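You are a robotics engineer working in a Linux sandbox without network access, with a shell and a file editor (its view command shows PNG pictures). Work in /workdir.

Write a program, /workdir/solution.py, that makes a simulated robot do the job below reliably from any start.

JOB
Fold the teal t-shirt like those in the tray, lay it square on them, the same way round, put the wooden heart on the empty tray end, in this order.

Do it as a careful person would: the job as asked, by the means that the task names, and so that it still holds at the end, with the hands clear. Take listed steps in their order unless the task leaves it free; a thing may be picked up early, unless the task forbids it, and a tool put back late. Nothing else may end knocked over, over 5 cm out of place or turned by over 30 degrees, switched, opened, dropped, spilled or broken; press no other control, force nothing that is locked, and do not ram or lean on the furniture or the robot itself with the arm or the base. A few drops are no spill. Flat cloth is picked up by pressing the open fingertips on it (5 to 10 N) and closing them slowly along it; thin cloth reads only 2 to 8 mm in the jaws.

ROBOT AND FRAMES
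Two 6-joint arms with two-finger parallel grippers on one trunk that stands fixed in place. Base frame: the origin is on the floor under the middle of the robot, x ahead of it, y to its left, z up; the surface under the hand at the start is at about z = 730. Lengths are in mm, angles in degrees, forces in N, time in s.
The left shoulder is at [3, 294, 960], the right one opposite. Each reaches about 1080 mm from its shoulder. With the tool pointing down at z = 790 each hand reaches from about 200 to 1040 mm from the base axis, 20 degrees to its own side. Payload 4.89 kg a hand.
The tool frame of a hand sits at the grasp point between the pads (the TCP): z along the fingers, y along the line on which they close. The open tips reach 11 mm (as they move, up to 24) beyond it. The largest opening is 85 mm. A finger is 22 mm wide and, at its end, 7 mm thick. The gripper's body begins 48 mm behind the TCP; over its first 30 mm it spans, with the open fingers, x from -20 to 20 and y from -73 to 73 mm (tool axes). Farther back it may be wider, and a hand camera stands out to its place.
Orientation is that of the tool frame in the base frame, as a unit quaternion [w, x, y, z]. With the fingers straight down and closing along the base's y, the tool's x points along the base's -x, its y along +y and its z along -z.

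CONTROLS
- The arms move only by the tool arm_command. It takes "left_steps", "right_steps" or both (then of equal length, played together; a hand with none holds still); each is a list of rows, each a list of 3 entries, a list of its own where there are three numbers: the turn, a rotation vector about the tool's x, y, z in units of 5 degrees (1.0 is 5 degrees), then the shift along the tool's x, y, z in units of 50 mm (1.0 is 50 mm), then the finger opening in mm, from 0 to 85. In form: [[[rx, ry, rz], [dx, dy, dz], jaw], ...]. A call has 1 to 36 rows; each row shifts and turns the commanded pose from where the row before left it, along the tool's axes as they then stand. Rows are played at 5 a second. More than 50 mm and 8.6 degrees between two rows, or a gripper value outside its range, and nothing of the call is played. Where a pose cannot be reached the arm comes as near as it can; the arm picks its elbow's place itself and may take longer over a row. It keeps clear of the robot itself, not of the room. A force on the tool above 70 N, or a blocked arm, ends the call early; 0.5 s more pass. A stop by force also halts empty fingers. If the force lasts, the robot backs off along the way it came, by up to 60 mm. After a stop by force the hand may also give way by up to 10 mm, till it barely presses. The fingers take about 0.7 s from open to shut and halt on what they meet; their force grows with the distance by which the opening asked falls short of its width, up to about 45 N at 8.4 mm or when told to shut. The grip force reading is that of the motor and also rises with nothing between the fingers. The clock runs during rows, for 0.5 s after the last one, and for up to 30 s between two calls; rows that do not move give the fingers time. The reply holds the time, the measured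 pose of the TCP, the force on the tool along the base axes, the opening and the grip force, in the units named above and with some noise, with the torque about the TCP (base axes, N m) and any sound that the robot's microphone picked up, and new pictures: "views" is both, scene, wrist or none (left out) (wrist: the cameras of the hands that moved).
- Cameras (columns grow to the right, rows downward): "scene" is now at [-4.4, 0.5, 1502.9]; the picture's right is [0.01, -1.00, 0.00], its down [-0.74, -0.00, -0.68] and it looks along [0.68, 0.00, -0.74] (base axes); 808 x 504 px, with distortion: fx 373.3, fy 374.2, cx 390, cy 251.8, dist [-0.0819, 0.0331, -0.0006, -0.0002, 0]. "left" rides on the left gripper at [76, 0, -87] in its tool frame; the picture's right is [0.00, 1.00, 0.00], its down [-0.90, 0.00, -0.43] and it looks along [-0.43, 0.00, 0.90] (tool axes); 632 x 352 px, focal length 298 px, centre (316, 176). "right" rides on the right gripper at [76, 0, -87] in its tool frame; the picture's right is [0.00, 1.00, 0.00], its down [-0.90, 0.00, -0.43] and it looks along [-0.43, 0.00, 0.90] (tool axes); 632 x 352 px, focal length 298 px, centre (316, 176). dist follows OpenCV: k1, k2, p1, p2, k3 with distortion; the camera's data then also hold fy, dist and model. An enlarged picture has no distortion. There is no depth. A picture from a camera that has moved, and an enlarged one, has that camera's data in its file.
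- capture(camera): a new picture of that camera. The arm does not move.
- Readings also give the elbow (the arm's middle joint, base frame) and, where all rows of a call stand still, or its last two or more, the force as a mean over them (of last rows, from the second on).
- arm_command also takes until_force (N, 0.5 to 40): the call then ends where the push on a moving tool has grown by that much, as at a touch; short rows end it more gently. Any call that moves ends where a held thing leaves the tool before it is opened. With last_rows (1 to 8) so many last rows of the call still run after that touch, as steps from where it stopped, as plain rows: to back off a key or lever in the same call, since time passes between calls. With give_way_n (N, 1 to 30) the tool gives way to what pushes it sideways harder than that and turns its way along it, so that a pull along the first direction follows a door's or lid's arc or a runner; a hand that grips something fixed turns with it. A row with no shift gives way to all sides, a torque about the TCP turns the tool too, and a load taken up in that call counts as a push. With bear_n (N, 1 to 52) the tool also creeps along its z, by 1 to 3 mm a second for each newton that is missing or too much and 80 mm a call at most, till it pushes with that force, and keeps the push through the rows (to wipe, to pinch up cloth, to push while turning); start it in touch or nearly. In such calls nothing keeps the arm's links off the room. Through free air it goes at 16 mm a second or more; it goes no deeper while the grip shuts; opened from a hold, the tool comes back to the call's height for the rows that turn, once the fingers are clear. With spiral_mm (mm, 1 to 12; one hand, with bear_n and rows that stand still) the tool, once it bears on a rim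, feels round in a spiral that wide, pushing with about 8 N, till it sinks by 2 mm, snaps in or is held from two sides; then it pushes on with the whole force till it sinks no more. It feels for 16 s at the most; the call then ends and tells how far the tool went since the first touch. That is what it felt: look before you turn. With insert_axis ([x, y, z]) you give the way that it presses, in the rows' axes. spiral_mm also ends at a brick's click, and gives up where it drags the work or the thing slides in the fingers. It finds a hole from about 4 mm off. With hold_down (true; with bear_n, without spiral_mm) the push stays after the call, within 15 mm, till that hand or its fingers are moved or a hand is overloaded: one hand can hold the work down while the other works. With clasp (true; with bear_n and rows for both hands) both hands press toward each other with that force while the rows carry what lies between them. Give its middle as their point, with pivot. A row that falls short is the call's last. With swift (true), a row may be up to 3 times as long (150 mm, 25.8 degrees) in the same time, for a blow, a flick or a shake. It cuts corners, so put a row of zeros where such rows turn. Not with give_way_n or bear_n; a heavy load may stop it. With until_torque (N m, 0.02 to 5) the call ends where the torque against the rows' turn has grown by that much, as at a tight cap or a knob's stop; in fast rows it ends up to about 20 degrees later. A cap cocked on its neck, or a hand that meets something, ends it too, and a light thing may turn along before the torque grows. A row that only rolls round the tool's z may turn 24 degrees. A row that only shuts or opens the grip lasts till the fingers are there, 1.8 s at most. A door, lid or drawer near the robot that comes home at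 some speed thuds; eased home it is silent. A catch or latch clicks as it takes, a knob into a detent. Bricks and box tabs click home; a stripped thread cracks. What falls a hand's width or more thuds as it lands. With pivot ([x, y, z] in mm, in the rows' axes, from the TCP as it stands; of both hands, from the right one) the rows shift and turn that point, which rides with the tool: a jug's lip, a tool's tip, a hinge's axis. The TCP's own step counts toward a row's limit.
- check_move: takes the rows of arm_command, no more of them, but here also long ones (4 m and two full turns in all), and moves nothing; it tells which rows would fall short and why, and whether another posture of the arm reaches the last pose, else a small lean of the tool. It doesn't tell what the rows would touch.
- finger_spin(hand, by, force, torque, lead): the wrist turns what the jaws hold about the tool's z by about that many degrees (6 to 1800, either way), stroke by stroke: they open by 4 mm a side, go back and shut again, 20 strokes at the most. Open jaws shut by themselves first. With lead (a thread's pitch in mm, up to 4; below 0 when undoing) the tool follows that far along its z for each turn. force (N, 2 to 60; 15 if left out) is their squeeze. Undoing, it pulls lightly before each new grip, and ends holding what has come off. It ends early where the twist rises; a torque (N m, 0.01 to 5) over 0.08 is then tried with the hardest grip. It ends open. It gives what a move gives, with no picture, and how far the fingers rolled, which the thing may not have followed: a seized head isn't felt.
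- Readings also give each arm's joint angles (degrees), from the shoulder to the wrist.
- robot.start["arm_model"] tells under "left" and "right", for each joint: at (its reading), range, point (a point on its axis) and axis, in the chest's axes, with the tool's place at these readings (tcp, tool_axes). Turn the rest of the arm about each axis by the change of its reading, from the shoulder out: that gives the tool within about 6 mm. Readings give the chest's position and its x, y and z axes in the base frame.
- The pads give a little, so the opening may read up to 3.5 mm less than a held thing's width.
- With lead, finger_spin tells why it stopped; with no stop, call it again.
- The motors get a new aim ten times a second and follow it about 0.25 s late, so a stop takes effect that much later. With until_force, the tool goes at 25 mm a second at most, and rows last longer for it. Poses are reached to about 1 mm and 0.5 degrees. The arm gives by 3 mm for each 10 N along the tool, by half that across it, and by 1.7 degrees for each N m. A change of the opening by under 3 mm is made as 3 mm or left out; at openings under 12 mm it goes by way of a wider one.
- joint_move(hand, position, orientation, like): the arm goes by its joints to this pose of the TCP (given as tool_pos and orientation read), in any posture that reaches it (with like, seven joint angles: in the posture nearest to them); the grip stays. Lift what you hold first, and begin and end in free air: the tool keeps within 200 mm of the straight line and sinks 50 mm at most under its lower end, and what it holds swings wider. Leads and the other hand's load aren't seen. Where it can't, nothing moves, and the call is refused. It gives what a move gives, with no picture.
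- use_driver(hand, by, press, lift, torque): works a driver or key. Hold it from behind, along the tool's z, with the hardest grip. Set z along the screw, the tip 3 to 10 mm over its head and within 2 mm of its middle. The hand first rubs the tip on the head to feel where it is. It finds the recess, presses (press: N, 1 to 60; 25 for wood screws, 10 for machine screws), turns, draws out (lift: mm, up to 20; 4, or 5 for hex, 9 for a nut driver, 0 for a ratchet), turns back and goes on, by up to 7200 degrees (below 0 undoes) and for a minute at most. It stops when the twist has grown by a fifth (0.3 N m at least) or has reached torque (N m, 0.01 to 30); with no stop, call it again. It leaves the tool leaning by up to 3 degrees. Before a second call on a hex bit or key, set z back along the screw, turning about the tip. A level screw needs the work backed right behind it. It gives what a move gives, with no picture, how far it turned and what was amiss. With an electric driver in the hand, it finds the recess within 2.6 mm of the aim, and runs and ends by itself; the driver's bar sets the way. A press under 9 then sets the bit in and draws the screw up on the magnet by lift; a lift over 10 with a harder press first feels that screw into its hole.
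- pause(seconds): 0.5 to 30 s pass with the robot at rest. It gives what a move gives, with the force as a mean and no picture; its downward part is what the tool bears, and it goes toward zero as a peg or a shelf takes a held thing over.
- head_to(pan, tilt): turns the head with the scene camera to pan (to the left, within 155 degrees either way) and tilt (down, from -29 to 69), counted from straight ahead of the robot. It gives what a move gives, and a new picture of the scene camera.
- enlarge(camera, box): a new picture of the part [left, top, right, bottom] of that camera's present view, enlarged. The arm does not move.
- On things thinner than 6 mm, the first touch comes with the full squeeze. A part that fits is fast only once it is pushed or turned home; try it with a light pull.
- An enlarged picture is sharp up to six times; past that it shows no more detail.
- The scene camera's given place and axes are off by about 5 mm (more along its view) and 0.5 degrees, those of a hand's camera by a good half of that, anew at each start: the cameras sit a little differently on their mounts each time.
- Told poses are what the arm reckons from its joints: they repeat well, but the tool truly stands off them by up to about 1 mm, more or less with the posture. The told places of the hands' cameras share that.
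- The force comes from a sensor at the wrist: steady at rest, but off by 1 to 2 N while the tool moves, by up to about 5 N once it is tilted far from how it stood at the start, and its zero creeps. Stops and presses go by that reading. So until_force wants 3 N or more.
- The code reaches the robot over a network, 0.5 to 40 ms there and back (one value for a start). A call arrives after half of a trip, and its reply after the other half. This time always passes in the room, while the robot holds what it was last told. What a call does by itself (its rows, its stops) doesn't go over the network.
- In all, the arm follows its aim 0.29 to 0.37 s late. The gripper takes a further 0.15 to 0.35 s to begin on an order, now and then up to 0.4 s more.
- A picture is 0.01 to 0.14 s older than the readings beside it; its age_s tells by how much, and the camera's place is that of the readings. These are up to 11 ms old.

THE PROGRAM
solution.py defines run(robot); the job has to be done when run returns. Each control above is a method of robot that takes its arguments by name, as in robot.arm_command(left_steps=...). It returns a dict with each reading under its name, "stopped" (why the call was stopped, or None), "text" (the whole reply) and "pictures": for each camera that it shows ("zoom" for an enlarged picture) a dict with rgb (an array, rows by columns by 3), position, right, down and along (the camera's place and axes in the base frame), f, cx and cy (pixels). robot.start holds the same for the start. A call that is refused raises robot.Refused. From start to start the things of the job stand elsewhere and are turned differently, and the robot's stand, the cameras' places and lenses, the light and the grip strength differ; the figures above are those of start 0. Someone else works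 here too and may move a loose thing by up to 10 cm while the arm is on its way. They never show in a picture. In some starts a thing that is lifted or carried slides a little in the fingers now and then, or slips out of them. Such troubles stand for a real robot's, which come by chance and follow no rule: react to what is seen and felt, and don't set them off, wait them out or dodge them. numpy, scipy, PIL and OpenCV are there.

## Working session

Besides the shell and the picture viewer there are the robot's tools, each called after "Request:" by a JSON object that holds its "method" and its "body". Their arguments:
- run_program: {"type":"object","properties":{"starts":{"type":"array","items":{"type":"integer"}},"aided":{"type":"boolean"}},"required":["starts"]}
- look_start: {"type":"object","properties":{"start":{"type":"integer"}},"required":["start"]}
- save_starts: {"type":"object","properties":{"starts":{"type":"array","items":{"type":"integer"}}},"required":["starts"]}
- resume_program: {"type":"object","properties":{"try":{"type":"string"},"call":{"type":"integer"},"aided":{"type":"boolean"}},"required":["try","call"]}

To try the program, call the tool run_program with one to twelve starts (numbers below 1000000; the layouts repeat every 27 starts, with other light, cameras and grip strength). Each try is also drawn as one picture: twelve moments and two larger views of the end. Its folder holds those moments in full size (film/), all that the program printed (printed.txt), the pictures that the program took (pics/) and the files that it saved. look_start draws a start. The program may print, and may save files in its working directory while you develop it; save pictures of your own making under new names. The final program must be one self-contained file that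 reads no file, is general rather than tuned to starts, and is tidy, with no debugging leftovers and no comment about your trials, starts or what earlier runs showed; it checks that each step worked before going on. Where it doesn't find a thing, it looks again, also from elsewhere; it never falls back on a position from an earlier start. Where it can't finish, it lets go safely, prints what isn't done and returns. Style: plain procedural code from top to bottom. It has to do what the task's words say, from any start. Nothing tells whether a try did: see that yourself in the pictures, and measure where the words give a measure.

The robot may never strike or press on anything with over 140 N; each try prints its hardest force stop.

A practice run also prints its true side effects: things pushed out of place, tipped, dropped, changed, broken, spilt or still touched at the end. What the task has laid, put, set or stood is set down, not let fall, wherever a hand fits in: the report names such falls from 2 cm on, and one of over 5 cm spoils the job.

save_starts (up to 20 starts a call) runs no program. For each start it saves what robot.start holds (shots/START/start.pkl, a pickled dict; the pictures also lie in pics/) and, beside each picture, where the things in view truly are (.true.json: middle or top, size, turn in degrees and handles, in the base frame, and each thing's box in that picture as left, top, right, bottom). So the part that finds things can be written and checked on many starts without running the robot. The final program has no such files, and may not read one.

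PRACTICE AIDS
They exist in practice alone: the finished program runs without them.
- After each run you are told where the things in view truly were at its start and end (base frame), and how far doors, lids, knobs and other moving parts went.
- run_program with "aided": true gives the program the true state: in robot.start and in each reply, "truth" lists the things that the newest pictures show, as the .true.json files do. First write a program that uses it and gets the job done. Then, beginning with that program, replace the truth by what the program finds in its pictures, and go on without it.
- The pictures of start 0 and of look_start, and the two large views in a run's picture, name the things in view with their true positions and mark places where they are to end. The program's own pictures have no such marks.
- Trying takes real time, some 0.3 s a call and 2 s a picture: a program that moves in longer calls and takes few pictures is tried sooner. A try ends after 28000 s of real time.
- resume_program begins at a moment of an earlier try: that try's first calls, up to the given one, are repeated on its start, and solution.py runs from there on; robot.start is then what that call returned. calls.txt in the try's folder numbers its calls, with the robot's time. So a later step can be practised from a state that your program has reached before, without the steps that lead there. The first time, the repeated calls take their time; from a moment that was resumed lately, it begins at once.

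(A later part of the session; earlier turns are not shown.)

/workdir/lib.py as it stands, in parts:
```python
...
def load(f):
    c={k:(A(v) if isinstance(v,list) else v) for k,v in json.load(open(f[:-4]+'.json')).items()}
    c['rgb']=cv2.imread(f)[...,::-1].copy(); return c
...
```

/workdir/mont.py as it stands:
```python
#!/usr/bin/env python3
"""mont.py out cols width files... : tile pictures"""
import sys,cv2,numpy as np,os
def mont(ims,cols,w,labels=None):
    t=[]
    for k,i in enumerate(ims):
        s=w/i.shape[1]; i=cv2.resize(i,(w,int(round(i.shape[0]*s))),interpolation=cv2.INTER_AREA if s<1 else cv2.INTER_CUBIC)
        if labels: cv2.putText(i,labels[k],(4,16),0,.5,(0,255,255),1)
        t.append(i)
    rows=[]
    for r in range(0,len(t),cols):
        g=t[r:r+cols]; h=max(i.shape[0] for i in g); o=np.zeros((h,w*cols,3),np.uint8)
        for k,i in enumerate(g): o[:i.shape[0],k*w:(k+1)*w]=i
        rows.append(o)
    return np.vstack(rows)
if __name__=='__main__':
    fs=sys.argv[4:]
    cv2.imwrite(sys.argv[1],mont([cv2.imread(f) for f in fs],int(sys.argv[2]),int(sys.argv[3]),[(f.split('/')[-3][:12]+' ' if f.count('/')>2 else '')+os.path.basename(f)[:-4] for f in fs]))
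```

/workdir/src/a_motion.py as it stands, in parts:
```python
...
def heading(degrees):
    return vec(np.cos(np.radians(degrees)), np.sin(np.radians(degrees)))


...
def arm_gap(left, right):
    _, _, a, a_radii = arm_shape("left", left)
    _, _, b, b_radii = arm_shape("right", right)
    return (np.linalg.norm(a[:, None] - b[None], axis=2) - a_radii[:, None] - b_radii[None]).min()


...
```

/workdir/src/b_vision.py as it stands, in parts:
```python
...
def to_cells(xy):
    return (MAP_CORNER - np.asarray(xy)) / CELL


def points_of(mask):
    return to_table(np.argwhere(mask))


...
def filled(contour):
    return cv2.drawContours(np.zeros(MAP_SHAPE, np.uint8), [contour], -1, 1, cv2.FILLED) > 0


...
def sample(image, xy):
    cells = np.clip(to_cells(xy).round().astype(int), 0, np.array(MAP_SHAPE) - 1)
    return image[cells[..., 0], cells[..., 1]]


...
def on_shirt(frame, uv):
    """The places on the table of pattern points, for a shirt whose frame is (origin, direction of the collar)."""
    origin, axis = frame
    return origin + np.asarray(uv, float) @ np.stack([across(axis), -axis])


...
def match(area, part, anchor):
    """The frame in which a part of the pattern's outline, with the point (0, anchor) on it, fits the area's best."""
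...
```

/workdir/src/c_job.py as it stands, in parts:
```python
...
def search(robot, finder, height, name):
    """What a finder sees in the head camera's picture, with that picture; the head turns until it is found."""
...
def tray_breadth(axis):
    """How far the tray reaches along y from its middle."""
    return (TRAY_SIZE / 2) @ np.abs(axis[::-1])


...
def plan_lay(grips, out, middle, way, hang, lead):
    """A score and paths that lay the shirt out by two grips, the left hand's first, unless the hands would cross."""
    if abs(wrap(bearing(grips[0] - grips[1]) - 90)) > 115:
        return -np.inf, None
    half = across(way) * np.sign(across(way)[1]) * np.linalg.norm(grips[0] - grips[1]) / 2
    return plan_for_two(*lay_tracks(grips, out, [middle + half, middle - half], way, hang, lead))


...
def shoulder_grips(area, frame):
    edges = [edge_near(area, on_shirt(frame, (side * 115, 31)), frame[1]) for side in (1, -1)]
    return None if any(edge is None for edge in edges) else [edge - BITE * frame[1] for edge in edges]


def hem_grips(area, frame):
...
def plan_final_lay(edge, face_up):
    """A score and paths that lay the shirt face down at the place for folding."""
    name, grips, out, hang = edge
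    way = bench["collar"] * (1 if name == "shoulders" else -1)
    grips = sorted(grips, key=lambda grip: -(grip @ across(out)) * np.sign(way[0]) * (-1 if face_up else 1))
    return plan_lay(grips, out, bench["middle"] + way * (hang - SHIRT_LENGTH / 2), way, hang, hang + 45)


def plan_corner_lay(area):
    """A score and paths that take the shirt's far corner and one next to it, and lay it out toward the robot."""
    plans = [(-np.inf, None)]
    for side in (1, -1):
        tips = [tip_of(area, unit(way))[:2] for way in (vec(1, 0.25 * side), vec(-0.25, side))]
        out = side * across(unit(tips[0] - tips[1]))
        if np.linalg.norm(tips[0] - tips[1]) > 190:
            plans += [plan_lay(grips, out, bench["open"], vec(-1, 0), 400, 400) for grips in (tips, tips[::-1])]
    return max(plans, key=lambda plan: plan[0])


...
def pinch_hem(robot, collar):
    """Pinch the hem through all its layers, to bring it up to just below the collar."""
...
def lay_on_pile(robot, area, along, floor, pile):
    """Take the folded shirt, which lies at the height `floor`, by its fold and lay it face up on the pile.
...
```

View /workdir/tmp/m.png

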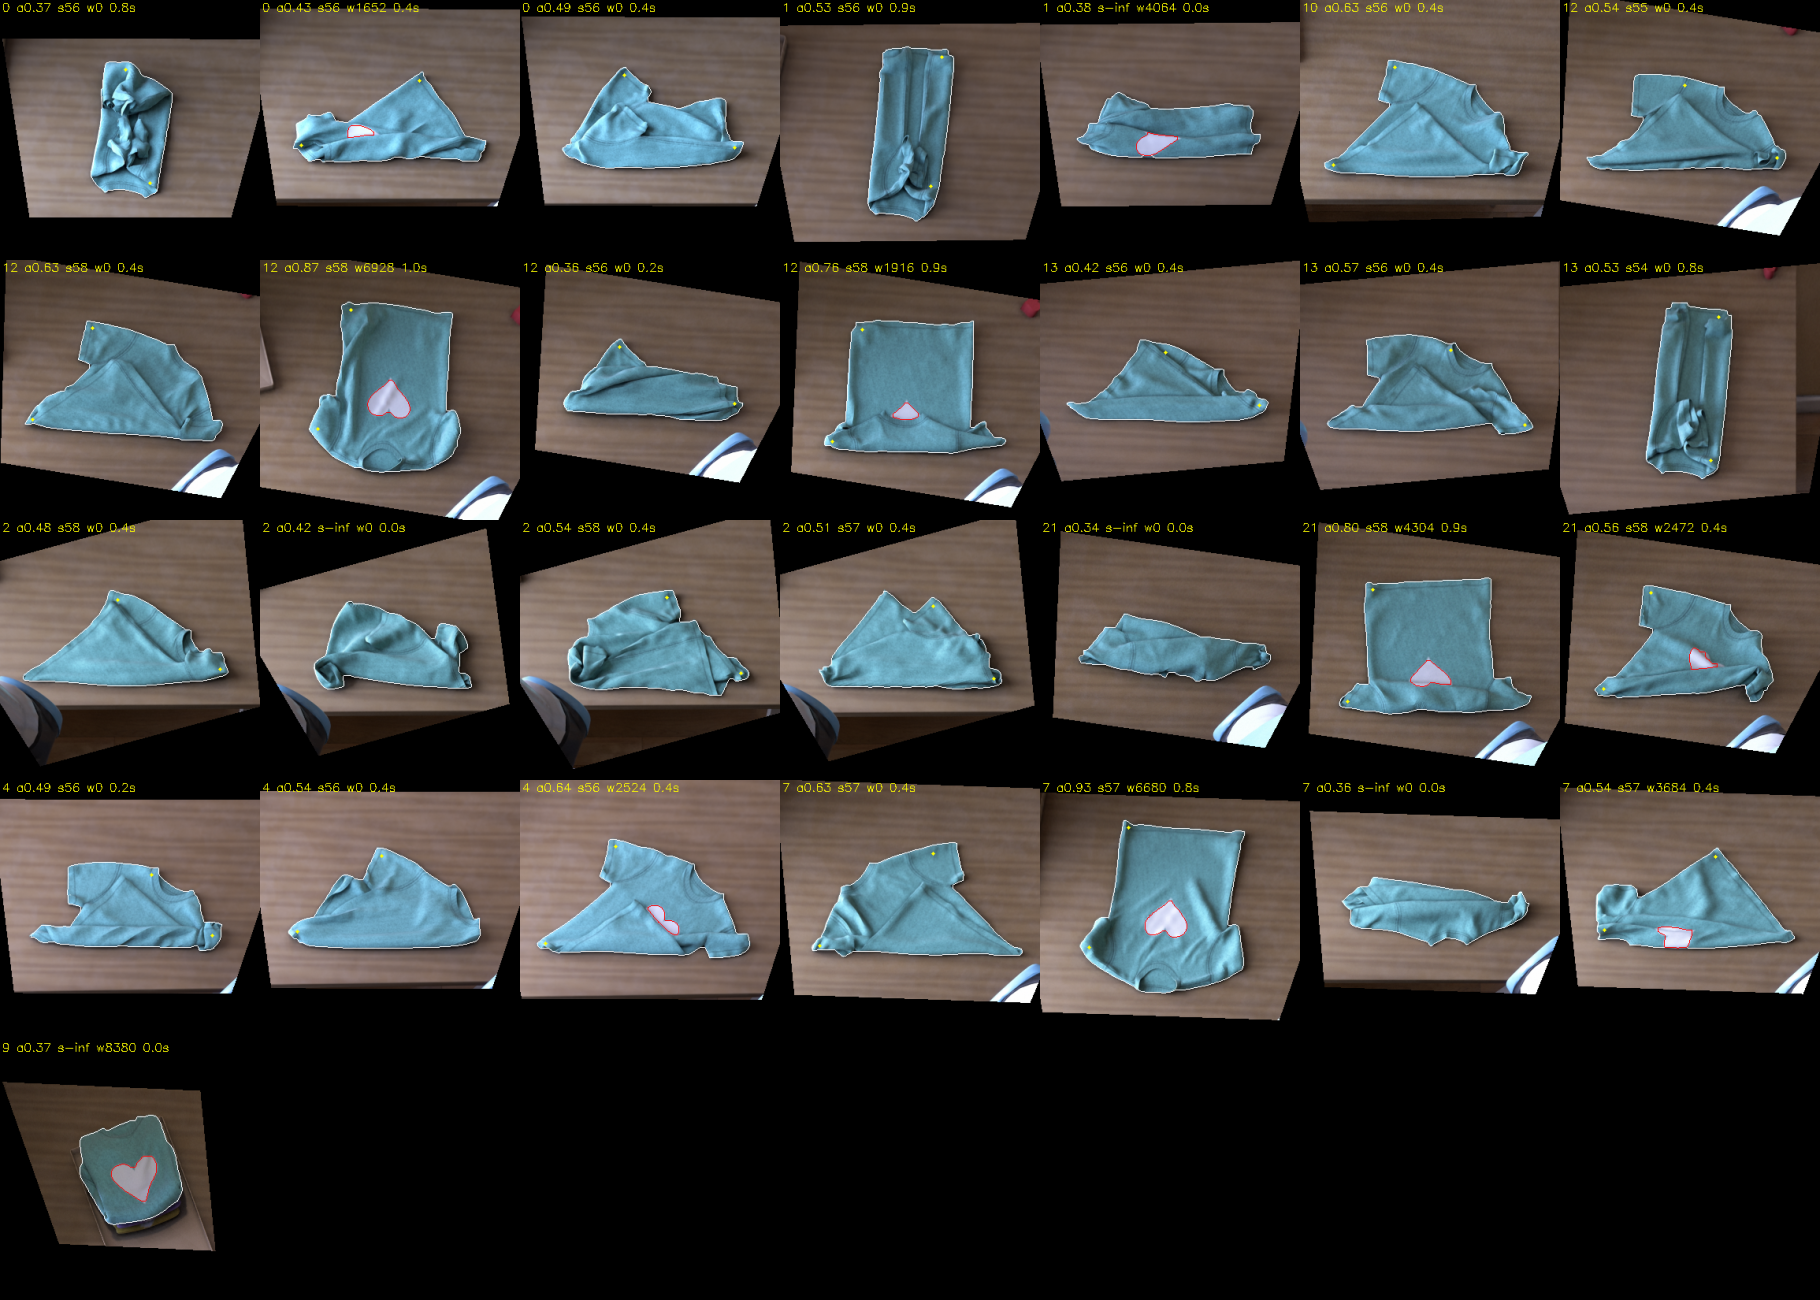

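```bash
cd /workdir; python3 - <<'E'
def sub(f,a,b):
    s=open(f).read(); assert s.count(a)==1,(f,a[:60],s.count(a)); open(f,'w').write(s.replace(a,b))
C='src/c_job.py'
sub(C,'''        if np.linalg.norm(tips[0] - tips[1]) > 190:
            plans += [plan_lay(grips, out, bench["open"], vec(-1, 0), 400, 400) for grips in (tips, tips[::-1])]
''','''        bluntness = sample(area, [tip + 55 * heading(angle) for tip in tips for angle in range(0, 360, 10)]).mean()
        for grips in (tips, tips[::-1]) if np.linalg.norm(tips[0] - tips[1]) > 190 else ():
            score, paths = plan_lay(grips, out, bench["open"], vec(-1, 0), 400, 400)
            plans.append((score - 30 * bluntness, paths))
''')
E
cat > tmp/t9.py <<'E'
import sys,glob,re; sys.path.insert(0,'/workdir')
from dev import *
for f in sorted(glob.glob('src/*.py')): exec(open(f).read())
def poly(fr,uv): return filled(to_cells(on_shirt(fr,uv))[:,None,::-1].round().astype(np.int32))
whole=np.vstack([HALF_OUTLINE,HALF_OUTLINE[::-1]*[-1,1]])
L={0:(302,-530,232),2:(334,-118,575),10:(404,-476,285),13:(192,-262,480),14:(296,-156,595),21:(186,-632,125),12:(248,-620,97)}
class Stop(Exception): pass
def pinch(robot,paths,*a,**k):
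    global P; P=paths; raise Stop
def look_closely(r,poses,*a):
    global G; G=arm_gap(poses['left'],poses['right']); return {h:vec(0,0) for h in SIDE}
def desc(p): return 'gap %.0f lean0 %.0f/%.0f max %.0f/%.0f'%(min(map(arm_gap,p['left'],p['right'])),*[np.linalg.norm(p[h][0][4:]) for h in SIDE],*[max(np.linalg.norm(q[4:]) for q in p[h]) for h in SIDE])
for s,(xn,yr,yl) in L.items():
    bench.update(near=xn,right=yr,left=yl); y=max(min(-40,yl-290),yr+275)
    bench['middle']=vec(max(xn+35,355)+218,y); bench['collar']=a=heading(189 if y>40 else 174); bench['tray']=(vec(750,yl+140),heading(0))
    bench["open"] = vec(max(bench["near"] + 70, 420), np.clip(0, bench["right"] + 340, bench["left"] - 340))
    R=[]
    for sd in(1,-1):
      for tw in (-15,0,15):
        ax=heading(90*sd+tw); c=bench['open']+vec(170,-sd*30); fr=(c+218*ax,ax); ar=poly(fr,whole)
        R.append('|'+' '.join(f'{e[0][:2]}{"U" if fu else "D"}{max(-99,plan_final_lay(e,fu)[0]):.0f}' for e in(('hem',hem_grips(ar,fr),-ax,410),('shoulders',shoulder_grips(ar,fr),ax,380)) for fu in(0,1)))
    print(s,bench['middle'],bench['open'],*R)
    fr=(bench['middle']+218*a,a); strip=poly(fr,[(88,10),(-88,10),(-80,437),(80,437)])
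    see_shirt=lambda r,h:(strip,None)
    try: pinch_hem(None,a)
    except Stop: print('   hem',desc(P),'hover gap %.0f'%G)
    pk=poly(fr,[(88,0),(-88,0),(-88,226),(88,226)]); axis=heading(-4)
    tr=vec(max(bench["near"] + 200, 530), points_of(pk)[:, 1].max() + 22 + tray_breadth(axis)); pile=(tr+38*axis,axis,208,173)
    for ar,al,fl in((pk,a,0),(poly(pile[:2],[(88,110),(-88,110),(-88,-110),(88,-110)]),axis,44)):
        try: lay_on_pile(None,ar,al,fl,pile)
        except Stop: print('   stack',tr,desc(P),'lead %.0f'%np.linalg.norm((P['left'][6]-P['left'][-1])[:2]),P['left'][0],P['right'][0])
        except Trouble as e: print('   ',e)
E
python3 tmp/t9.py
```

```text
0 [573. -58.] [ 420. -108.] |heD-7 heU55 shD47 shU47 |heD-99 heU55 shD48 shU21 |heD-99 heU2 shD55 shU19 |heD55 heU17 shD47 shU51 |heD55 heU55 shD47 shU50 |heD46 heU55 shD24 shU52
   hem gap 23 lean0 13/13 max 40/40 hover gap 23
   stack [530. 212.] gap 32 lean0 15/15 max 34/42 lead 244 [551.   4. 730. -93.   8.  13.] [ 545. -115.  730.   87.    6.  -13.]
   stack [530. 212.] gap 33 lean0 13/13 max 34/42 lead 237 [491. 275. 774. -90.  -0.  13.] [491. 155. 774.  90.   0. -13.]
2 [587. 157.] [420. 222.] |heD38 heU55 shD-6 shU-99 |heD44 heU55 shD25 shU-99 |heD56 heU26 shD48 shU-24 |heD-99 heU-99 shD54 shU14 |heD-99 heU36 shD47 shU20 |heD-99 heU56 shD49 shU37
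   hem gap 25 lean0 13/13 max 36/40 hover gap 25
   stack [534. 406.] gap 30 lean0 15/15 max 38/42 lead 244 [550. 212. 730. -78.   4.  14.] [575.  95. 730. 102.  10. -11.]
   stack [534. 406.] gap 33 lean0 13/13 max 38/42 lead 237 [495. 469. 774. -90.  -0.  13.] [495. 349. 774.  90.   0. -13.]
10 [657. -40.] [474. -55.] |heD14 heU55 shD27 shU48 |heD-99 heU38 shD48 shU48 |heD-99 heU8 shD53 shU44 |heD51 heU0 shD47 shU52 |heD49 heU47 shD47 shU50 |heD51 heU56 shD15 shU49
   hem gap 23 lean0 13/13 max 40/40 hover gap 23
   stack [604. 230.] gap 32 lean0 15/15 max 42/42 lead 244 [635.  22. 730. -93.   8.  13.] [629. -97. 730.  87.   6. -13.]
   stack [604. 230.] gap 33 lean0 13/13 max 42/42 lead 237 [565. 293. 774. -90.  -0.  13.] [565. 173. 774.  90.   0. -13.]
13 [573.  13.] [420.  78.] |heD39 heU54 shD39 shU54 |heD56 heU54 shD48 shU50 |heD56 heU17 shD48 shU49 |heD-99 heU11 shD54 shU20 |heD30 heU56 shD46 shU25 |heD30 heU56 shD32 shU48
   hem gap 25 lean0 13/13 max 40/40 hover gap 25
   stack [530. 284.] gap 34 lean0 15/15 max 34/42 lead 244 [551.  76. 730. -93.   8.  13.] [545. -45. 730.  87.   6. -13.]
   stack [530. 284.] gap 33 lean0 13/13 max 34/42 lead 237 [491. 347. 774. -90.  -0.  13.] [491. 227. 774.  90.   0. -13.]
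14 [573. 119.] [420. 184.] |heD34 heU55 shD7 shU-99 |heD47 heU55 shD37 shU6 |heD55 heU28 shD47 shU13 |heD-99 heU-99 shD54 shU19 |heD-99 heU28 shD47 shU21 |heD-99 heU55 shD48 shU47
   hem gap 25 lean0 13/13 max 36/40 hover gap 25
   stack [530. 368.] gap 33 lean0 15/15 max 34/42 lead 244 [536. 174. 730. -78.   4.  14.] [561.  57. 730. 102.  10. -11.]
   stack [530. 368.] gap 33 lean0 13/13 max 34/42 lead 237 [491. 431. 774. -90.  -0.  13.] [491. 311. 774.  90.   0. -13.]
21 [ 573. -165.] [ 420. -215.] |heD-99 heU56 shD48 shU42 |heD-99 heU37 shD47 shU20 |heD-99 heU-99 shD54 shU15 |heD56 heU25 shD48 shU-27 |heD45 heU54 shD28 shU-99 |heD37 heU54 shD-3 shU-99
   hem gap 25 lean0 13/13 max 40/36 hover gap 25
   stack [530. 106.] gap 34 lean0 15/15 max 41/42 lead 244 [ 551. -102.  730.  -93.    8.   13.] [ 545. -223.  730.   87.    6.  -13.]
   stack [530. 106.] gap 33 lean0 13/13 max 41/42 lead 237 [491. 169. 774. -90.  -0.  13.] [491.  49. 774.  90.   0. -13.]
12 [ 573. -193.] [ 420. -243.] |heD-99 heU55 shD49 shU30 |heD-99 heU-99 shD50 shU20 |heD-99 heU-99 shD54 shU14 |heD57 heU28 shD49 shU-99 |heD44 heU54 shD21 shU-99 |heD33 heU54 shD-99 shU-99
   hem gap 25 lean0 13/13 max 40/34 hover gap 25
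   stack [530.  78.] gap 34 lean0 15/15 max 41/42 lead 244 [ 551. -130.  730.  -93.    8.   13.] [ 545. -251.  730.   87.    6.  -13.]
   stack [530.  78.] gap 33 lean0 13/13 max 41/42 lead 237 [491. 141. 774. -90.  -0.  13.] [491.  21. 774.  90.   0. -13.]
```

Request:
{"method": "run_program", "body": {"starts": [2,10,11,12,14,15,16,17,18,19,22,23], "aided": true}}

```text
start 2: the program ran to its end; ended at 414 s after 226 calls; force stops 0; side effects: none; picture: runs/023_start2/film.png
truly, at the start (base frame, mm): teal t-shirt middle [687.0, 16.0, 763.0], its own corners (two of the hem, then the upper outer ends) [[606.0, 65.0, 732.0], [780.0, 94.0, 735.0], [755.0, 23.0, 731.0], [666.0, 12.0, 731.0]], the middle of its top edge [753.0, 1.0, 732.0], 18% lying open; wooden heart middle [879.0, 70.0, 739.0], turned 180.0 degrees; empty tray end top [694.0, 710.0, 734.0], turned -79.0 degrees
truly, at the end (base frame, mm): teal t-shirt middle [852.0, 722.0, 791.0], its own corners (two of the hem, then the upper outer ends) [[941.0, 797.0, 777.0], [945.0, 709.0, 790.0], [873.0, 716.0, 795.0], [902.0, 689.0, 795.0]], the middle of its top edge [968.0, 723.0, 777.0], 27% lying open; wooden heart middle [683.0, 712.0, 743.0], turned -139.0 degrees; empty tray end top [694.0, 712.0, 734.0], turned -80.0 degrees

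start 10: the program ran to its end; ended at 326 s after 199 calls; force stops 0; side effects: none; picture: runs/023_start10/film.png
truly, at the start (base frame, mm): teal t-shirt middle [743.0, -332.0, 763.0], its own corners (two of the hem, then the upper outer ends) [[650.0, -314.0, 732.0], [803.0, -226.0, 735.0], [804.0, -301.0, 731.0], [724.0, -343.0, 731.0]], the middle of its top edge [810.0, -323.0, 732.0], 18% lying open; wooden heart middle [953.0, -296.0, 739.0], turned -143.0 degrees; empty tray end top [784.0, 414.0, 734.0], turned -86.0 degrees
truly, at the end (base frame, mm): teal t-shirt middle [953.0, 408.0, 791.0], its own corners (two of the hem, then the upper outer ends) [[1042.0, 476.0, 780.0], [1019.0, 396.0, 783.0], [998.0, 370.0, 798.0], [981.0, 364.0, 793.0]], the middle of its top edge [1071.0, 412.0, 777.0], 28% lying open; wooden heart middle [760.0, 416.0, 743.0], turned -124.0 degrees; empty tray end top [790.0, 411.0, 734.0], turned -87.0 degrees
truly, parts that move: ceiling light switch rocker turns from -7 (shut) to 7 (open) degrees: -7 at the start, -7 to -7 on the way, -7 at the end

start 11: the program ran to its end; ended at 425 s after 206 calls; force stops 0; side effects: kid tee is still touched; picture: runs/023_start11/film.png
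truly, at the start (base frame, mm): teal t-shirt middle [650.0, -374.0, 763.0], its own corners (two of the hem, then the upper outer ends) [[559.0, -348.0, 732.0], [720.0, -274.0, 735.0], [714.0, -348.0, 731.0], [631.0, -383.0, 731.0]], the middle of its top edge [718.0, -370.0, 732.0], 19% lying open; wooden heart middle [891.0, -476.0, 739.0], turned 16.0 degrees; empty tray end top [550.0, 283.0, 734.0], turned -89.0 degrees; folded purple t-shirt middle [725.0, 281.0, 765.0], turned -88.0 degrees; gift tray middle [675.0, 285.0, 738.0], turned -89.0 degrees
truly, at the end (base frame, mm): teal t-shirt middle [830.0, -168.0, 1029.0], its own corners (two of the hem, then the upper outer ends) [[813.0, -405.0, 932.0], [821.0, -329.0, 1157.0], [822.0, -12.0, 1172.0], [856.0, -123.0, 785.0]], the middle of its top edge [836.0, 17.0, 984.0], 15% lying open; wooden heart middle [891.0, -476.0, 739.0], turned 16.0 degrees; empty tray end top [550.0, 283.0, 734.0], turned -89.0 degrees
EXC KeyError('time cap')

start 12: the program ran to its end; ended at 421 s after 234 calls; force stops 0; side effects: tee tray is still touched; picture: runs/023_start12/film.png
truly, at the start (base frame, mm): teal t-shirt middle [588.0, -504.0, 763.0], its own corners (two of the hem, then the upper outer ends) [[524.0, -434.0, 732.0], [700.0, -456.0, 735.0], [656.0, -516.0, 731.0], [567.0, -502.0, 731.0]], the middle of its top edge [647.0, -536.0, 732.0], 18% lying open; wooden heart middle [763.0, -520.0, 739.0], turned -178.0 degrees; empty tray end top [606.0, 234.0, 734.0], turned -76.0 degrees
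truly, at the end (base frame, mm): teal t-shirt middle [767.0, 266.0, 787.0], its own corners (two of the hem, then the upper outer ends) [[858.0, 335.0, 786.0], [898.0, 231.0, 787.0], [849.0, 260.0, 781.0], [812.0, 316.0, 788.0]], the middle of its top edge [860.0, 301.0, 786.0], 33% lying open; wooden heart middle [763.0, -520.0, 739.0], turned -178.0 degrees; empty tray end top [604.0, 234.0, 734.0], turned -77.0 degrees; gift tray middle [726.0, 262.0, 738.0], turned -77.0 degrees; folded purple t-shirt middle [776.0, 269.0, 765.0], turned -76.0 degrees; folded yellow t-shirt middle [786.0, 281.0, 744.0], turned -78.0 degrees
truly, parts that move: window sash turns from 0 (shut) to 80 (open) degrees: 0 at the start, 0 to 0 on the way, 0 at the end
EXC KeyError('time cap')

start 14: the program ran to its end; ended at 394 s after 236 calls; force stops 0; side effects: none; picture: runs/023_start14/film.png
truly, at the start (base frame, mm): teal t-shirt middle [653.0, -23.0, 763.0], its own corners (two of the hem, then the upper outer ends) [[566.0, 15.0, 732.0], [736.0, 66.0, 735.0], [720.0, -7.0, 731.0], [633.0, -30.0, 731.0]], the middle of its top edge [720.0, -29.0, 732.0], 19% lying open; wooden heart middle [862.0, -54.0, 739.0], turned -178.0 degrees; empty tray end top [676.0, 725.0, 734.0], turned -84.0 degrees
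truly, at the end (base frame, mm): teal t-shirt middle [863.0, 742.0, 790.0], its own corners (two of the hem, then the upper outer ends) [[950.0, 799.0, 784.0], [955.0, 703.0, 781.0], [919.0, 735.0, 786.0], [891.0, 797.0, 792.0]], the middle of its top edge [976.0, 748.0, 776.0], 27% lying open; wooden heart middle [679.0, 728.0, 743.0], turned -123.0 degrees; empty tray end top [690.0, 726.0, 734.0], turned -84.0 degrees
truly, parts that move: ceiling light switch rocker turns from -7 (shut) to 7 (open) degrees: -7 at the start, -7 to -7 on the way, -7 at the end

start 15: the program ran to its end; ended at 420 s after 238 calls; force stops 0; side effects: tee tray was pushed out of place; gift heart is still touched; picture: runs/023_start15/film.png
truly, at the start (base frame, mm): teal t-shirt middle [526.0, -475.0, 763.0], its own corners (two of the hem, then the upper outer ends) [[450.0, -419.0, 732.0], [626.0, -405.0, 735.0], [595.0, -473.0, 731.0], [505.0, -477.0, 731.0]], the middle of its top edge [591.0, -494.0, 732.0], 18% lying open; wooden heart middle [849.0, -413.0, 739.0], turned -132.0 degrees; empty tray end top [579.0, 312.0, 734.0], turned -86.0 degrees
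truly, at the end (base frame, mm): teal t-shirt middle [573.0, 147.0, 791.0], its own corners (two of the hem, then the upper outer ends) [[657.0, 177.0, 785.0], [651.0, 123.0, 790.0], [587.0, 97.0, 793.0], [630.0, 202.0, 789.0]], the middle of its top edge [688.0, 125.0, 777.0], 25% lying open; wooden heart middle [391.0, 175.0, 743.0], turned -109.0 degrees; empty tray end top [409.0, 164.0, 734.0], turned -94.0 degrees; gift tray middle [534.0, 156.0, 738.0], turned -94.0 degrees; folded purple t-shirt middle [583.0, 148.0, 765.0], turned -93.0 degrees; folded yellow t-shirt middle [593.0, 148.0, 744.0], turned -95.0 degrees
EXC KeyError('time cap')

start 16: the program ran to its end; ended at 311 s after 188 calls; force stops 0; side effects: none; picture: runs/023_start16/film.png
truly, at the start (base frame, mm): teal t-shirt middle [578.0, -393.0, 763.0], its own corners (two of the hem, then the upper outer ends) [[518.0, -319.0, 732.0], [692.0, -352.0, 735.0], [644.0, -409.0, 731.0], [556.0, -390.0, 731.0]], the middle of its top edge [634.0, -429.0, 732.0], 19% lying open; wooden heart middle [812.0, -326.0, 739.0], turned -17.0 degrees; empty tray end top [626.0, 336.0, 734.0], turned -72.0 degrees; folded purple t-shirt middle [794.0, 386.0, 765.0], turned -71.0 degrees; gift tray middle [745.0, 375.0, 738.0], turned -72.0 degrees; folded yellow t-shirt middle [802.0, 395.0, 744.0], turned -73.0 degrees
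truly, at the end (base frame, mm): teal t-shirt middle [792.0, 374.0, 791.0], its own corners (two of the hem, then the upper outer ends) [[859.0, 438.0, 780.0], [898.0, 383.0, 782.0], [840.0, 340.0, 789.0], [777.0, 427.0, 789.0]], the middle of its top edge [903.0, 419.0, 776.0], 27% lying open; wooden heart middle [626.0, 325.0, 743.0], turned 47.0 degrees; empty tray end top [630.0, 331.0, 734.0], turned -72.0 degrees

start 17: the program ran to its end; ended at 296 s after 173 calls; force stops 0; side effects: none; picture: runs/023_start17/film.png
truly, at the start (base frame, mm): teal t-shirt middle [694.0, -420.0, 763.0], its own corners (two of the hem, then the upper outer ends) [[623.0, -358.0, 732.0], [800.0, -360.0, 735.0], [763.0, -425.0, 731.0], [673.0, -420.0, 731.0]], the middle of its top edge [757.0, -446.0, 732.0], 18% lying open; wooden heart middle [866.0, -484.0, 739.0], turned 177.0 degrees; empty tray end top [516.0, 327.0, 734.0], turned -79.0 degrees
truly, at the end (base frame, mm): teal t-shirt middle [670.0, 351.0, 792.0], its own corners (two of the hem, then the upper outer ends) [[767.0, 414.0, 783.0], [769.0, 358.0, 784.0], [711.0, 296.0, 787.0], [717.0, 360.0, 799.0]], the middle of its top edge [774.0, 370.0, 779.0], 25% lying open; wooden heart middle [502.0, 334.0, 743.0], turned -139.0 degrees; empty tray end top [517.0, 331.0, 734.0], turned -80.0 degrees

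start 18: the program ran to its end; ended at 396 s after 227 calls; force stops 0; side effects: none; picture: runs/023_start18/film.png
truly, at the start (base frame, mm): teal t-shirt middle [686.0, -274.0, 763.0], its own corners (two of the hem, then the upper outer ends) [[600.0, -234.0, 732.0], [771.0, -187.0, 735.0], [753.0, -260.0, 731.0], [665.0, -280.0, 731.0]], the middle of its top edge [753.0, -282.0, 732.0], 18% lying open; wooden heart middle [899.0, -314.0, 739.0], turned 36.0 degrees; empty tray end top [648.0, 524.0, 734.0], turned -107.0 degrees
truly, at the end (base frame, mm): teal t-shirt middle [800.0, 468.0, 791.0], its own corners (two of the hem, then the upper outer ends) [[904.0, 471.0, 781.0], [882.0, 428.0, 779.0], [856.0, 450.0, 793.0], [827.0, 480.0, 784.0]], the middle of its top edge [909.0, 449.0, 778.0], 26% lying open; wooden heart middle [638.0, 519.0, 743.0], turned 53.0 degrees; empty tray end top [645.0, 522.0, 734.0], turned -107.0 degrees
truly, parts that move: window handle turns from 0 (shut) to 90 (open) degrees: 0 at the start, 0 to 0 on the way, 0 at the end; ceiling light switch rocker turns from -7 (shut) to 7 (open) degrees: -7 at the start, -7 to -7 on the way, -7 at the end

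start 19: the program ran to its end; ended at 342 s after 196 calls; force stops 0; side effects: none; picture: runs/023_start19/film.png
truly, at the start (base frame, mm): teal t-shirt middle [766.0, -310.0, 763.0], its own corners (two of the hem, then the upper outer ends) [[680.0, -271.0, 732.0], [850.0, -222.0, 735.0], [833.0, -295.0, 731.0], [746.0, -316.0, 731.0]], the middle of its top edge [833.0, -317.0, 732.0], 18% lying open; wooden heart middle [893.0, -223.0, 739.0], turned -5.0 degrees; empty tray end top [660.0, 449.0, 734.0], turned -71.0 degrees
truly, at the end (base frame, mm): teal t-shirt middle [807.0, 508.0, 790.0], its own corners (two of the hem, then the upper outer ends) [[891.0, 558.0, 788.0], [905.0, 519.0, 785.0], [839.0, 487.0, 797.0], [808.0, 531.0, 784.0]], the middle of its top edge [907.0, 545.0, 778.0], 25% lying open; wooden heart middle [643.0, 459.0, 743.0], turned 49.0 degrees; empty tray end top [659.0, 458.0, 734.0], turned -71.0 degrees

start 22: the program ran to its end; ended at 348 s after 208 calls; force stops 0; side effects: none; picture: runs/023_start22/film.png
truly, at the start (base frame, mm): teal t-shirt middle [687.0, -240.0, 763.0], its own corners (two of the hem, then the upper outer ends) [[602.0, -197.0, 732.0], [774.0, -155.0, 735.0], [754.0, -227.0, 731.0], [666.0, -245.0, 731.0]], the middle of its top edge [753.0, -250.0, 732.0], 18% lying open; wooden heart middle [864.0, -274.0, 739.0], turned -29.0 degrees; empty tray end top [544.0, 433.0, 734.0], turned -78.0 degrees; folded purple t-shirt middle [715.0, 466.0, 765.0], turned -76.0 degrees
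truly, at the end (base frame, mm): teal t-shirt middle [713.0, 454.0, 791.0], its own corners (two of the hem, then the upper outer ends) [[813.0, 524.0, 784.0], [823.0, 451.0, 781.0], [756.0, 406.0, 793.0], [714.0, 481.0, 790.0]], the middle of its top edge [809.0, 476.0, 782.0], 25% lying open; wooden heart middle [537.0, 419.0, 743.0], turned -4.0 degrees; empty tray end top [544.0, 430.0, 734.0], turned -77.0 degrees
truly, parts that move: ceiling light switch rocker turns from -7 (shut) to 7 (open) degrees: -7 at the start, -7 to -7 on the way, -7 at the end

start 23: the program ran to its end; ended at 420 s after 231 calls; force stops 0; side effects: tee tray was pushed out of place; picture: runs/023_start23/film.png
truly, at the start (base frame, mm): teal t-shirt middle [513.0, -324.0, 763.0], its own corners (two of the hem, then the upper outer ends) [[449.0, -254.0, 732.0], [625.0, -275.0, 735.0], [581.0, -336.0, 731.0], [492.0, -322.0, 731.0]], the middle of its top edge [572.0, -356.0, 732.0], 18% lying open; wooden heart middle [781.0, -272.0, 739.0], turned -148.0 degrees; empty tray end top [475.0, 437.0, 734.0], turned -92.0 degrees; folded purple t-shirt middle [650.0, 426.0, 765.0], turned -91.0 degrees; folded yellow t-shirt middle [660.0, 427.0, 744.0], turned -94.0 degrees
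truly, at the end (base frame, mm): teal t-shirt middle [574.0, 221.0, 791.0], its own corners (two of the hem, then the upper outer ends) [[655.0, 257.0, 790.0], [657.0, 196.0, 777.0], [603.0, 242.0, 792.0], [597.0, 209.0, 791.0]], the middle of its top edge [696.0, 217.0, 773.0], 29% lying open; wooden heart middle [903.0, -395.0, 739.0], turned -142.0 degrees; empty tray end top [404.0, 238.0, 734.0], turned -94.0 degrees; folded purple t-shirt middle [578.0, 221.0, 765.0], turned -93.0 degrees; folded yellow t-shirt middle [588.0, 221.0, 744.0], turned -95.0 degrees; gift tray middle [528.0, 229.0, 738.0], turned -94.0 degrees
truly, parts that move: ceiling light switch rocker turns from -7 (shut) to 7 (open) degrees: -7 at the start, -7 to -7 on the way, -7 at the end
EXC KeyError('time cap')
```

```bash
cd /workdir; cat > stk.py <<'E'
#!/usr/bin/env python3
"""stk.py batch : strip, package, and each result on the pile"""
import sys,re,glob,cv2,numpy as np
from mont import mont
b=sys.argv[1]; ims=[]; labs=[]
for d in sorted(glob.glob(f'runs/{b}_*'),key=lambda d:int(d.split('start')[1])):
    call=0; last=None; s=d.split('start')[1]; seen=set()
    for l in open(d+'/log.txt'):
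        m=re.match(r'#(\d+) ',l)
        if m: call=int(m.group(1))
        if m and 'view_from_left_hand<' in l and 'capture' in l: last=call
        if l.startswith('  SEE') and l.split()[1] in sys.argv[4:]:
            ims.append(cv2.imread(f'{d}/v{call:03d}_{l.split()[1]}.jpg')); labs.append(f'{s} {l.split()[1]}')
        if l.startswith('  RECT'):
            rect=re.search(r'(\d+ x \d+)',l).group(1)
            if labs and 'x' not in labs[-1] and labs[-1].startswith(s+' '): labs[-1]+=' '+rect
        if l.startswith('  MISFIT') and last not in seen:
            seen.add(last); ims.append(cv2.imread(f'{d}/v{last:03d}_lefthand.jpg')[10:200,25:215]); labs.append(f'{s} m{l.split()[1]} {rect}')
cv2.imwrite('tmp/m.png',mont(ims,int(sys.argv[2]),int(sys.argv[3]),labs))
E
python3 stk.py 023 8 235 pinch_hem stack; grep -E 'again|Stopped|Done|clearing' runs/023_*/log.txt | cut -c10-150
```

```text
start10/log.txt:Done.
start12/log.txt:Trying again: the shirt does not lie neatly on the pile
start14/log.txt:Done.
start16/log.txt:Done.
start17/log.txt:Done.
start18/log.txt:Trying again: a finger came down on something beside the heart
start18/log.txt:Done.
start19/log.txt:Done.
start2/log.txt:Done.
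start22/log.txt:Trying again: a move was stopped: stopped in row 16 (right hand): the held thing left the tool; the commanded pose is now the
start22/log.txt:Done.
```

View /workdir/tmp/m.png

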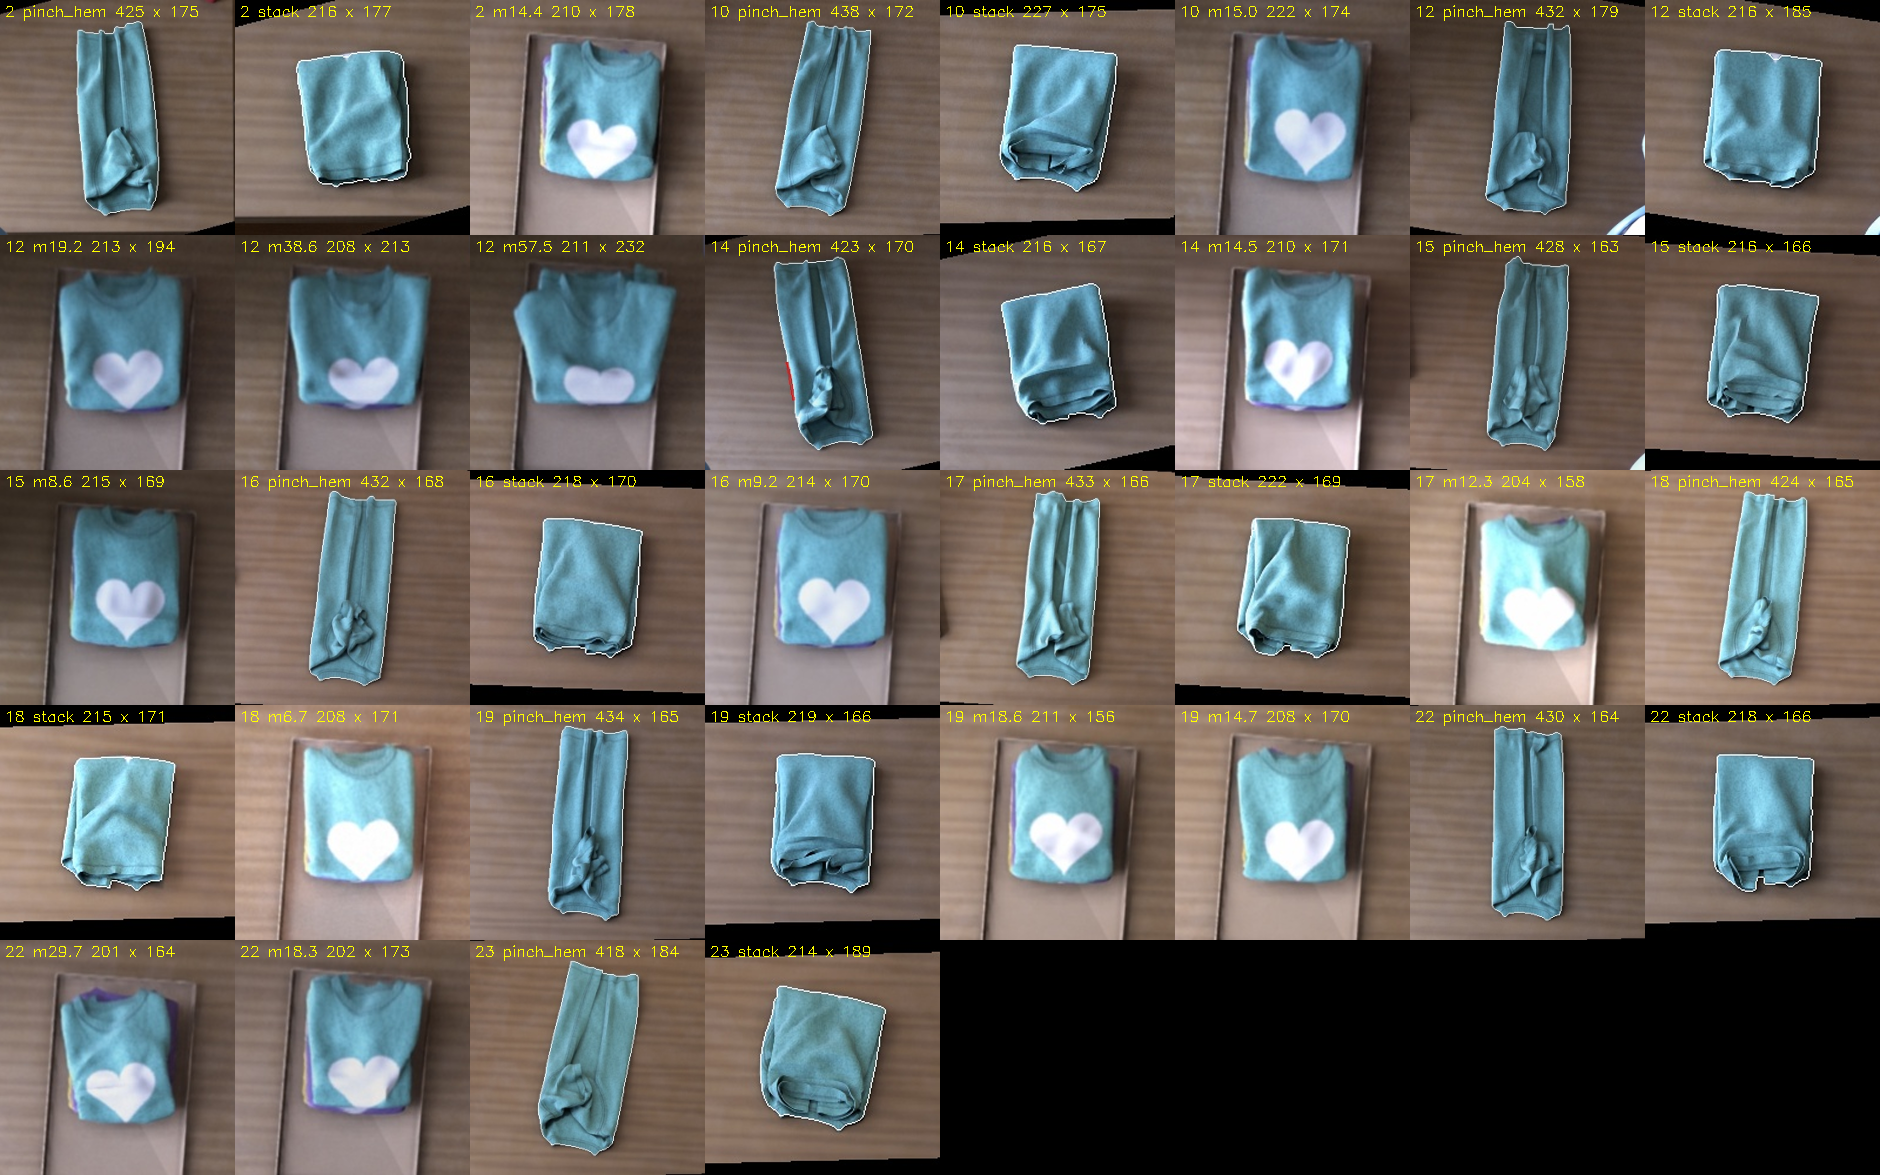

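```bash
cd /workdir; for s in 2 10 14 15 16 17 18 19 22 12; do echo == $s; grep -B3 MISFIT runs/023_start$s/log.txt | grep RECT | uniq; grep TRUTH runs/023_start$s/log.txt | awk -F'centre' '{print $2}' | grep -E '79[0-9].0\], .corn|78[0-9].0\], .corn' | head -1; done; grep -l purple runs/023_start15/pics/*.true.json | head; ls runs/023_start15/pics | tail -5; python3 - <<'E'
import json,glob
for s in (1,2,11,16,22,23):
  for f in glob.glob(f'/workdir/shots/{s}/pics/*scene.true.json'):
    t=json.load(open(f))
    for x in (t if isinstance(t,list) else t['things']):
        if 'folded' in x['name'] or 'tray' in x['name']: print(s,x)
E
```

```text
== 2
  RECT [572. 383.] -1.4 210 x 178 beyond [ 4. 11.]
': [572.0, 385.0, 791.0], 'corners': [[472.0, 306.0, 788.0], [684.0, 305.0, 783.0], [687.0, 466.0, 793.0], [485.0, 473.0, 782.0]], 'top_z': 812.0, 'own_corners': [[676.0, 437.0, 777.0], [659.0, 351.0, 790.0], [591.0, 375.0, 795.0], [613.0, 341.0, 795.0]], 'lies_open': 0.27, 'neck': [685.0, 359.0, 777.0]}
== 10
  RECT [644. 208.] -3.4 222 x 174 beyond [3. 9.]
': [643.0, 210.0, 791.0], 'corners': [[534.0, 139.0, 790.0], [751.0, 122.0, 775.0], [764.0, 281.0, 787.0], [551.0, 299.0, 791.0]], 'top_z': 812.0, 'own_corners': [[740.0, 265.0, 780.0], [707.0, 189.0, 784.0], [683.0, 166.0, 798.0], [665.0, 163.0, 793.0]], 'lies_open': 0.28, 'neck': [760.0, 197.0, 777.0]}
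== 14
  RECT [581. 374.] 1.5 210 x 171 beyond [ 5. 11.]
': [579.0, 378.0, 790.0], 'corners': [[482.0, 460.0, 791.0], [476.0, 292.0, 793.0], [686.0, 287.0, 779.0], [680.0, 460.0, 800.0]], 'top_z': 813.0, 'own_corners': [[673.0, 420.0, 785.0], [662.0, 324.0, 782.0], [633.0, 362.0, 786.0], [615.0, 427.0, 793.0]], 'lies_open': 0.26, 'neck': [690.0, 365.0, 777.0]}
== 15
  RECT [575. 149.] 0.3 215 x 169 beyond [5. 7.]
': [573.0, 147.0, 791.0], 'corners': [[484.0, 233.0, 799.0], [475.0, 68.0, 792.0], [688.0, 71.0, 780.0], [691.0, 223.0, 785.0]], 'top_z': 813.0, 'own_corners': [[657.0, 177.0, 785.0], [651.0, 123.0, 790.0], [587.0, 97.0, 793.0], [630.0, 202.0, 789.0]], 'lies_open': 0.25, 'neck': [688.0, 125.0, 777.0]}
== 16
  RECT [580. 146.] -0.4 214 x 170 beyond [6. 5.]
': [573.0, 155.0, 791.0], 'corners': [[471.0, 231.0, 793.0], [483.0, 71.0, 797.0], [684.0, 66.0, 777.0], [686.0, 234.0, 782.0]], 'top_z': 812.0, 'own_corners': [[659.0, 189.0, 780.0], [675.0, 123.0, 782.0], [604.0, 105.0, 789.0], [579.0, 210.0, 789.0]], 'lies_open': 0.27, 'neck': [691.0, 155.0, 777.0]}
== 17
  RECT [564. 152.] -0.3 204 x 158 beyond [5. 8.]
': [563.0, 151.0, 792.0], 'corners': [[475.0, 234.0, 794.0], [469.0, 71.0, 788.0], [671.0, 73.0, 783.0], [663.0, 239.0, 787.0]], 'top_z': 818.0, 'own_corners': [[673.0, 189.0, 783.0], [661.0, 133.0, 784.0], [590.0, 88.0, 787.0], [611.0, 148.0, 799.0]], 'lies_open': 0.25, 'neck': [669.0, 143.0, 779.0]}
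== 18
  RECT [572. 203.] 1.5 208 x 171 beyond [2. 6.]
': [570.0, 205.0, 791.0], 'corners': [[482.0, 288.0, 798.0], [472.0, 124.0, 786.0], [676.0, 121.0, 784.0], [675.0, 294.0, 792.0]], 'top_z': 810.0, 'own_corners': [[671.0, 232.0, 781.0], [659.0, 185.0, 779.0], [628.0, 200.0, 793.0], [594.0, 223.0, 784.0]], 'lies_open': 0.26, 'neck': [681.0, 211.0, 778.0]}
== 19
  RECT [568. 206.] 0.9 211 x 156 beyond [7. 9.]
  RECT [567. 215.] 1.9 208 x 170 beyond [ 4. 10.]
': [560.0, 202.0, 794.0], 'corners': [[472.0, 129.0, 794.0], [685.0, 130.0, 780.0], [676.0, 271.0, 777.0], [473.0, 280.0, 799.0]], 'top_z': 819.0, 'own_corners': [[649.0, 210.0, 782.0], [636.0, 169.0, 786.0], [572.0, 171.0, 804.0], [567.0, 219.0, 784.0]], 'lies_open': 0.24, 'neck': [678.0, 195.0, 777.0]}
== 22
  RECT [555. 186.] 6.9 201 x 164 beyond [6. 8.]
  RECT [582. 172.] -2.1 202 x 173 beyond [7. 8.]
': [550.0, 186.0, 792.0], 'corners': [[463.0, 255.0, 792.0], [467.0, 105.0, 788.0], [660.0, 118.0, 783.0], [642.0, 281.0, 783.0]], 'top_z': 818.0, 'own_corners': [[660.0, 240.0, 781.0], [647.0, 170.0, 783.0], [572.0, 121.0, 786.0], [546.0, 203.0, 786.0]], 'lies_open': 0.23, 'neck': [655.0, 203.0, 779.0]}
== 12
  RECT [578.  61.] -0.0 213 x 194 beyond [ 4. 12.]
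  RECT [584.  57.] 1.0 208 x 213 beyond [10.  9.]
  RECT [585.  55.] -0.0 211 x 232 beyond [15. 14.]
': [571.0, 60.0, 789.0], 'corners': [[470.0, 141.0, 792.0], [478.0, -28.0, 797.0], [681.0, -35.0, 784.0], [666.0, 159.0, 785.0]], 'top_z': 812.0, 'own_corners': [[657.0, 97.0, 784.0], [665.0, 8.0, 778.0], [629.0, 82.0, 795.0], [606.0, 38.0, 783.0]], 'lies_open': 0.29, 'neck': [692.0, 64.0, 777.0]}
259_left.png
261_scene.json
261_scene.png
263_right.json
263_right.png
1 {'name': 'empty tray end', 'top': [527.0, 434.0, 734.0], 'size': [220.0, 110.0], 'yaw': -103.0}
1 {'name': 'folded purple t-shirt', 'centre': [696.0, 390.0, 765.0], 'size': [189.0, 229.0, 21.0], 'yaw': -102.0, 'tilt': 0, 'foot_top_z': [755.0, 776.0], 'box': [236, 177, 330, 245]}
2 {'name': 'empty tray end', 'top': [694.0, 710.0, 734.0], 'size': [220.0, 110.0], 'yaw': -79.0}
11 {'name': 'empty tray end', 'top': [550.0, 283.0, 734.0], 'size': [220.0, 110.0], 'yaw': -89.0}
11 {'name': 'folded purple t-shirt', 'centre': [725.0, 281.0, 765.0], 'size': [189.0, 229.0, 21.0], 'yaw': -88.0, 'tilt': 0, 'foot_top_z': [755.0, 776.0], 'box': [190, 202, 276, 277]}
11 {'name': 'gift tray', 'centre': [675.0, 285.0, 738.0], 'size': [250.0, 380.0, 16.0], 'yaw': -89.0, 'tilt': 0, 'foot_top_z': [730.0, 746.0], 'box': [157, 197, 291, 341]}
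16 {'name': 'empty tray end', 'top': [626.0, 336.0, 734.0], 'size': [220.0, 110.0], 'yaw': -72.0}
16 {'name': 'folded purple t-shirt', 'centre': [794.0, 386.0, 765.0], 'size': [189.0, 229.0, 21.0], 'yaw': -71.0, 'tilt': 0, 'foot_top_z': [755.0, 776.0], 'box': [173, 173, 258, 246]}
16 {'name': 'gift tray', 'centre': [745.0, 375.0, 738.0], 'size': [250.0, 380.0, 16.0], 'yaw': -72.0, 'tilt': 0, 'foot_top_z': [730.0, 746.0], 'box': [161, 166, 286, 307]}
16 {'name': 'folded yellow t-shirt', 'centre': [802.0, 395.0, 744.0], 'size': [189.0, 229.0, 21.0], 'yaw': -73.0, 'tilt': 0, 'foot_top_z': [732.0, 756.0], 'box': [176, 213, 255, 250]}
22 {'name': 'empty tray end', 'top': [544.0, 433.0, 734.0], 'size': [220.0, 110.0], 'yaw': -78.0}
22 {'name': 'folded purple t-shirt', 'centre': [715.0, 466.0, 765.0], 'size': [189.0, 229.0, 21.0], 'yaw': -76.0, 'tilt': 0, 'foot_top_z': [755.0, 776.0], 'box': [237, 163, 314, 223]}
23 {'name': 'empty tray end', 'top': [475.0, 437.0, 734.0], 'size': [220.0, 110.0], 'yaw': -92.0}
23 {'name': 'folded purple t-shirt', 'centre': [650.0, 426.0, 765.0], 'size': [189.0, 229.0, 21.0], 'yaw': -91.0, 'tilt': 0, 'foot_top_z': [755.0, 776.0], 'box': [215, 151, 306, 220]}
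23 {'name': 'folded yellow t-shirt', 'centre': [660.0, 427.0, 744.0], 'size': [189.0, 229.0, 21.0], 'yaw': -94.0, 'tilt': 0, 'foot_top_z': [732.0, 756.0], 'box': [215, 168, 305, 224]}grep: runs/023_start15/pics/*.true.json: No such file or directory
```

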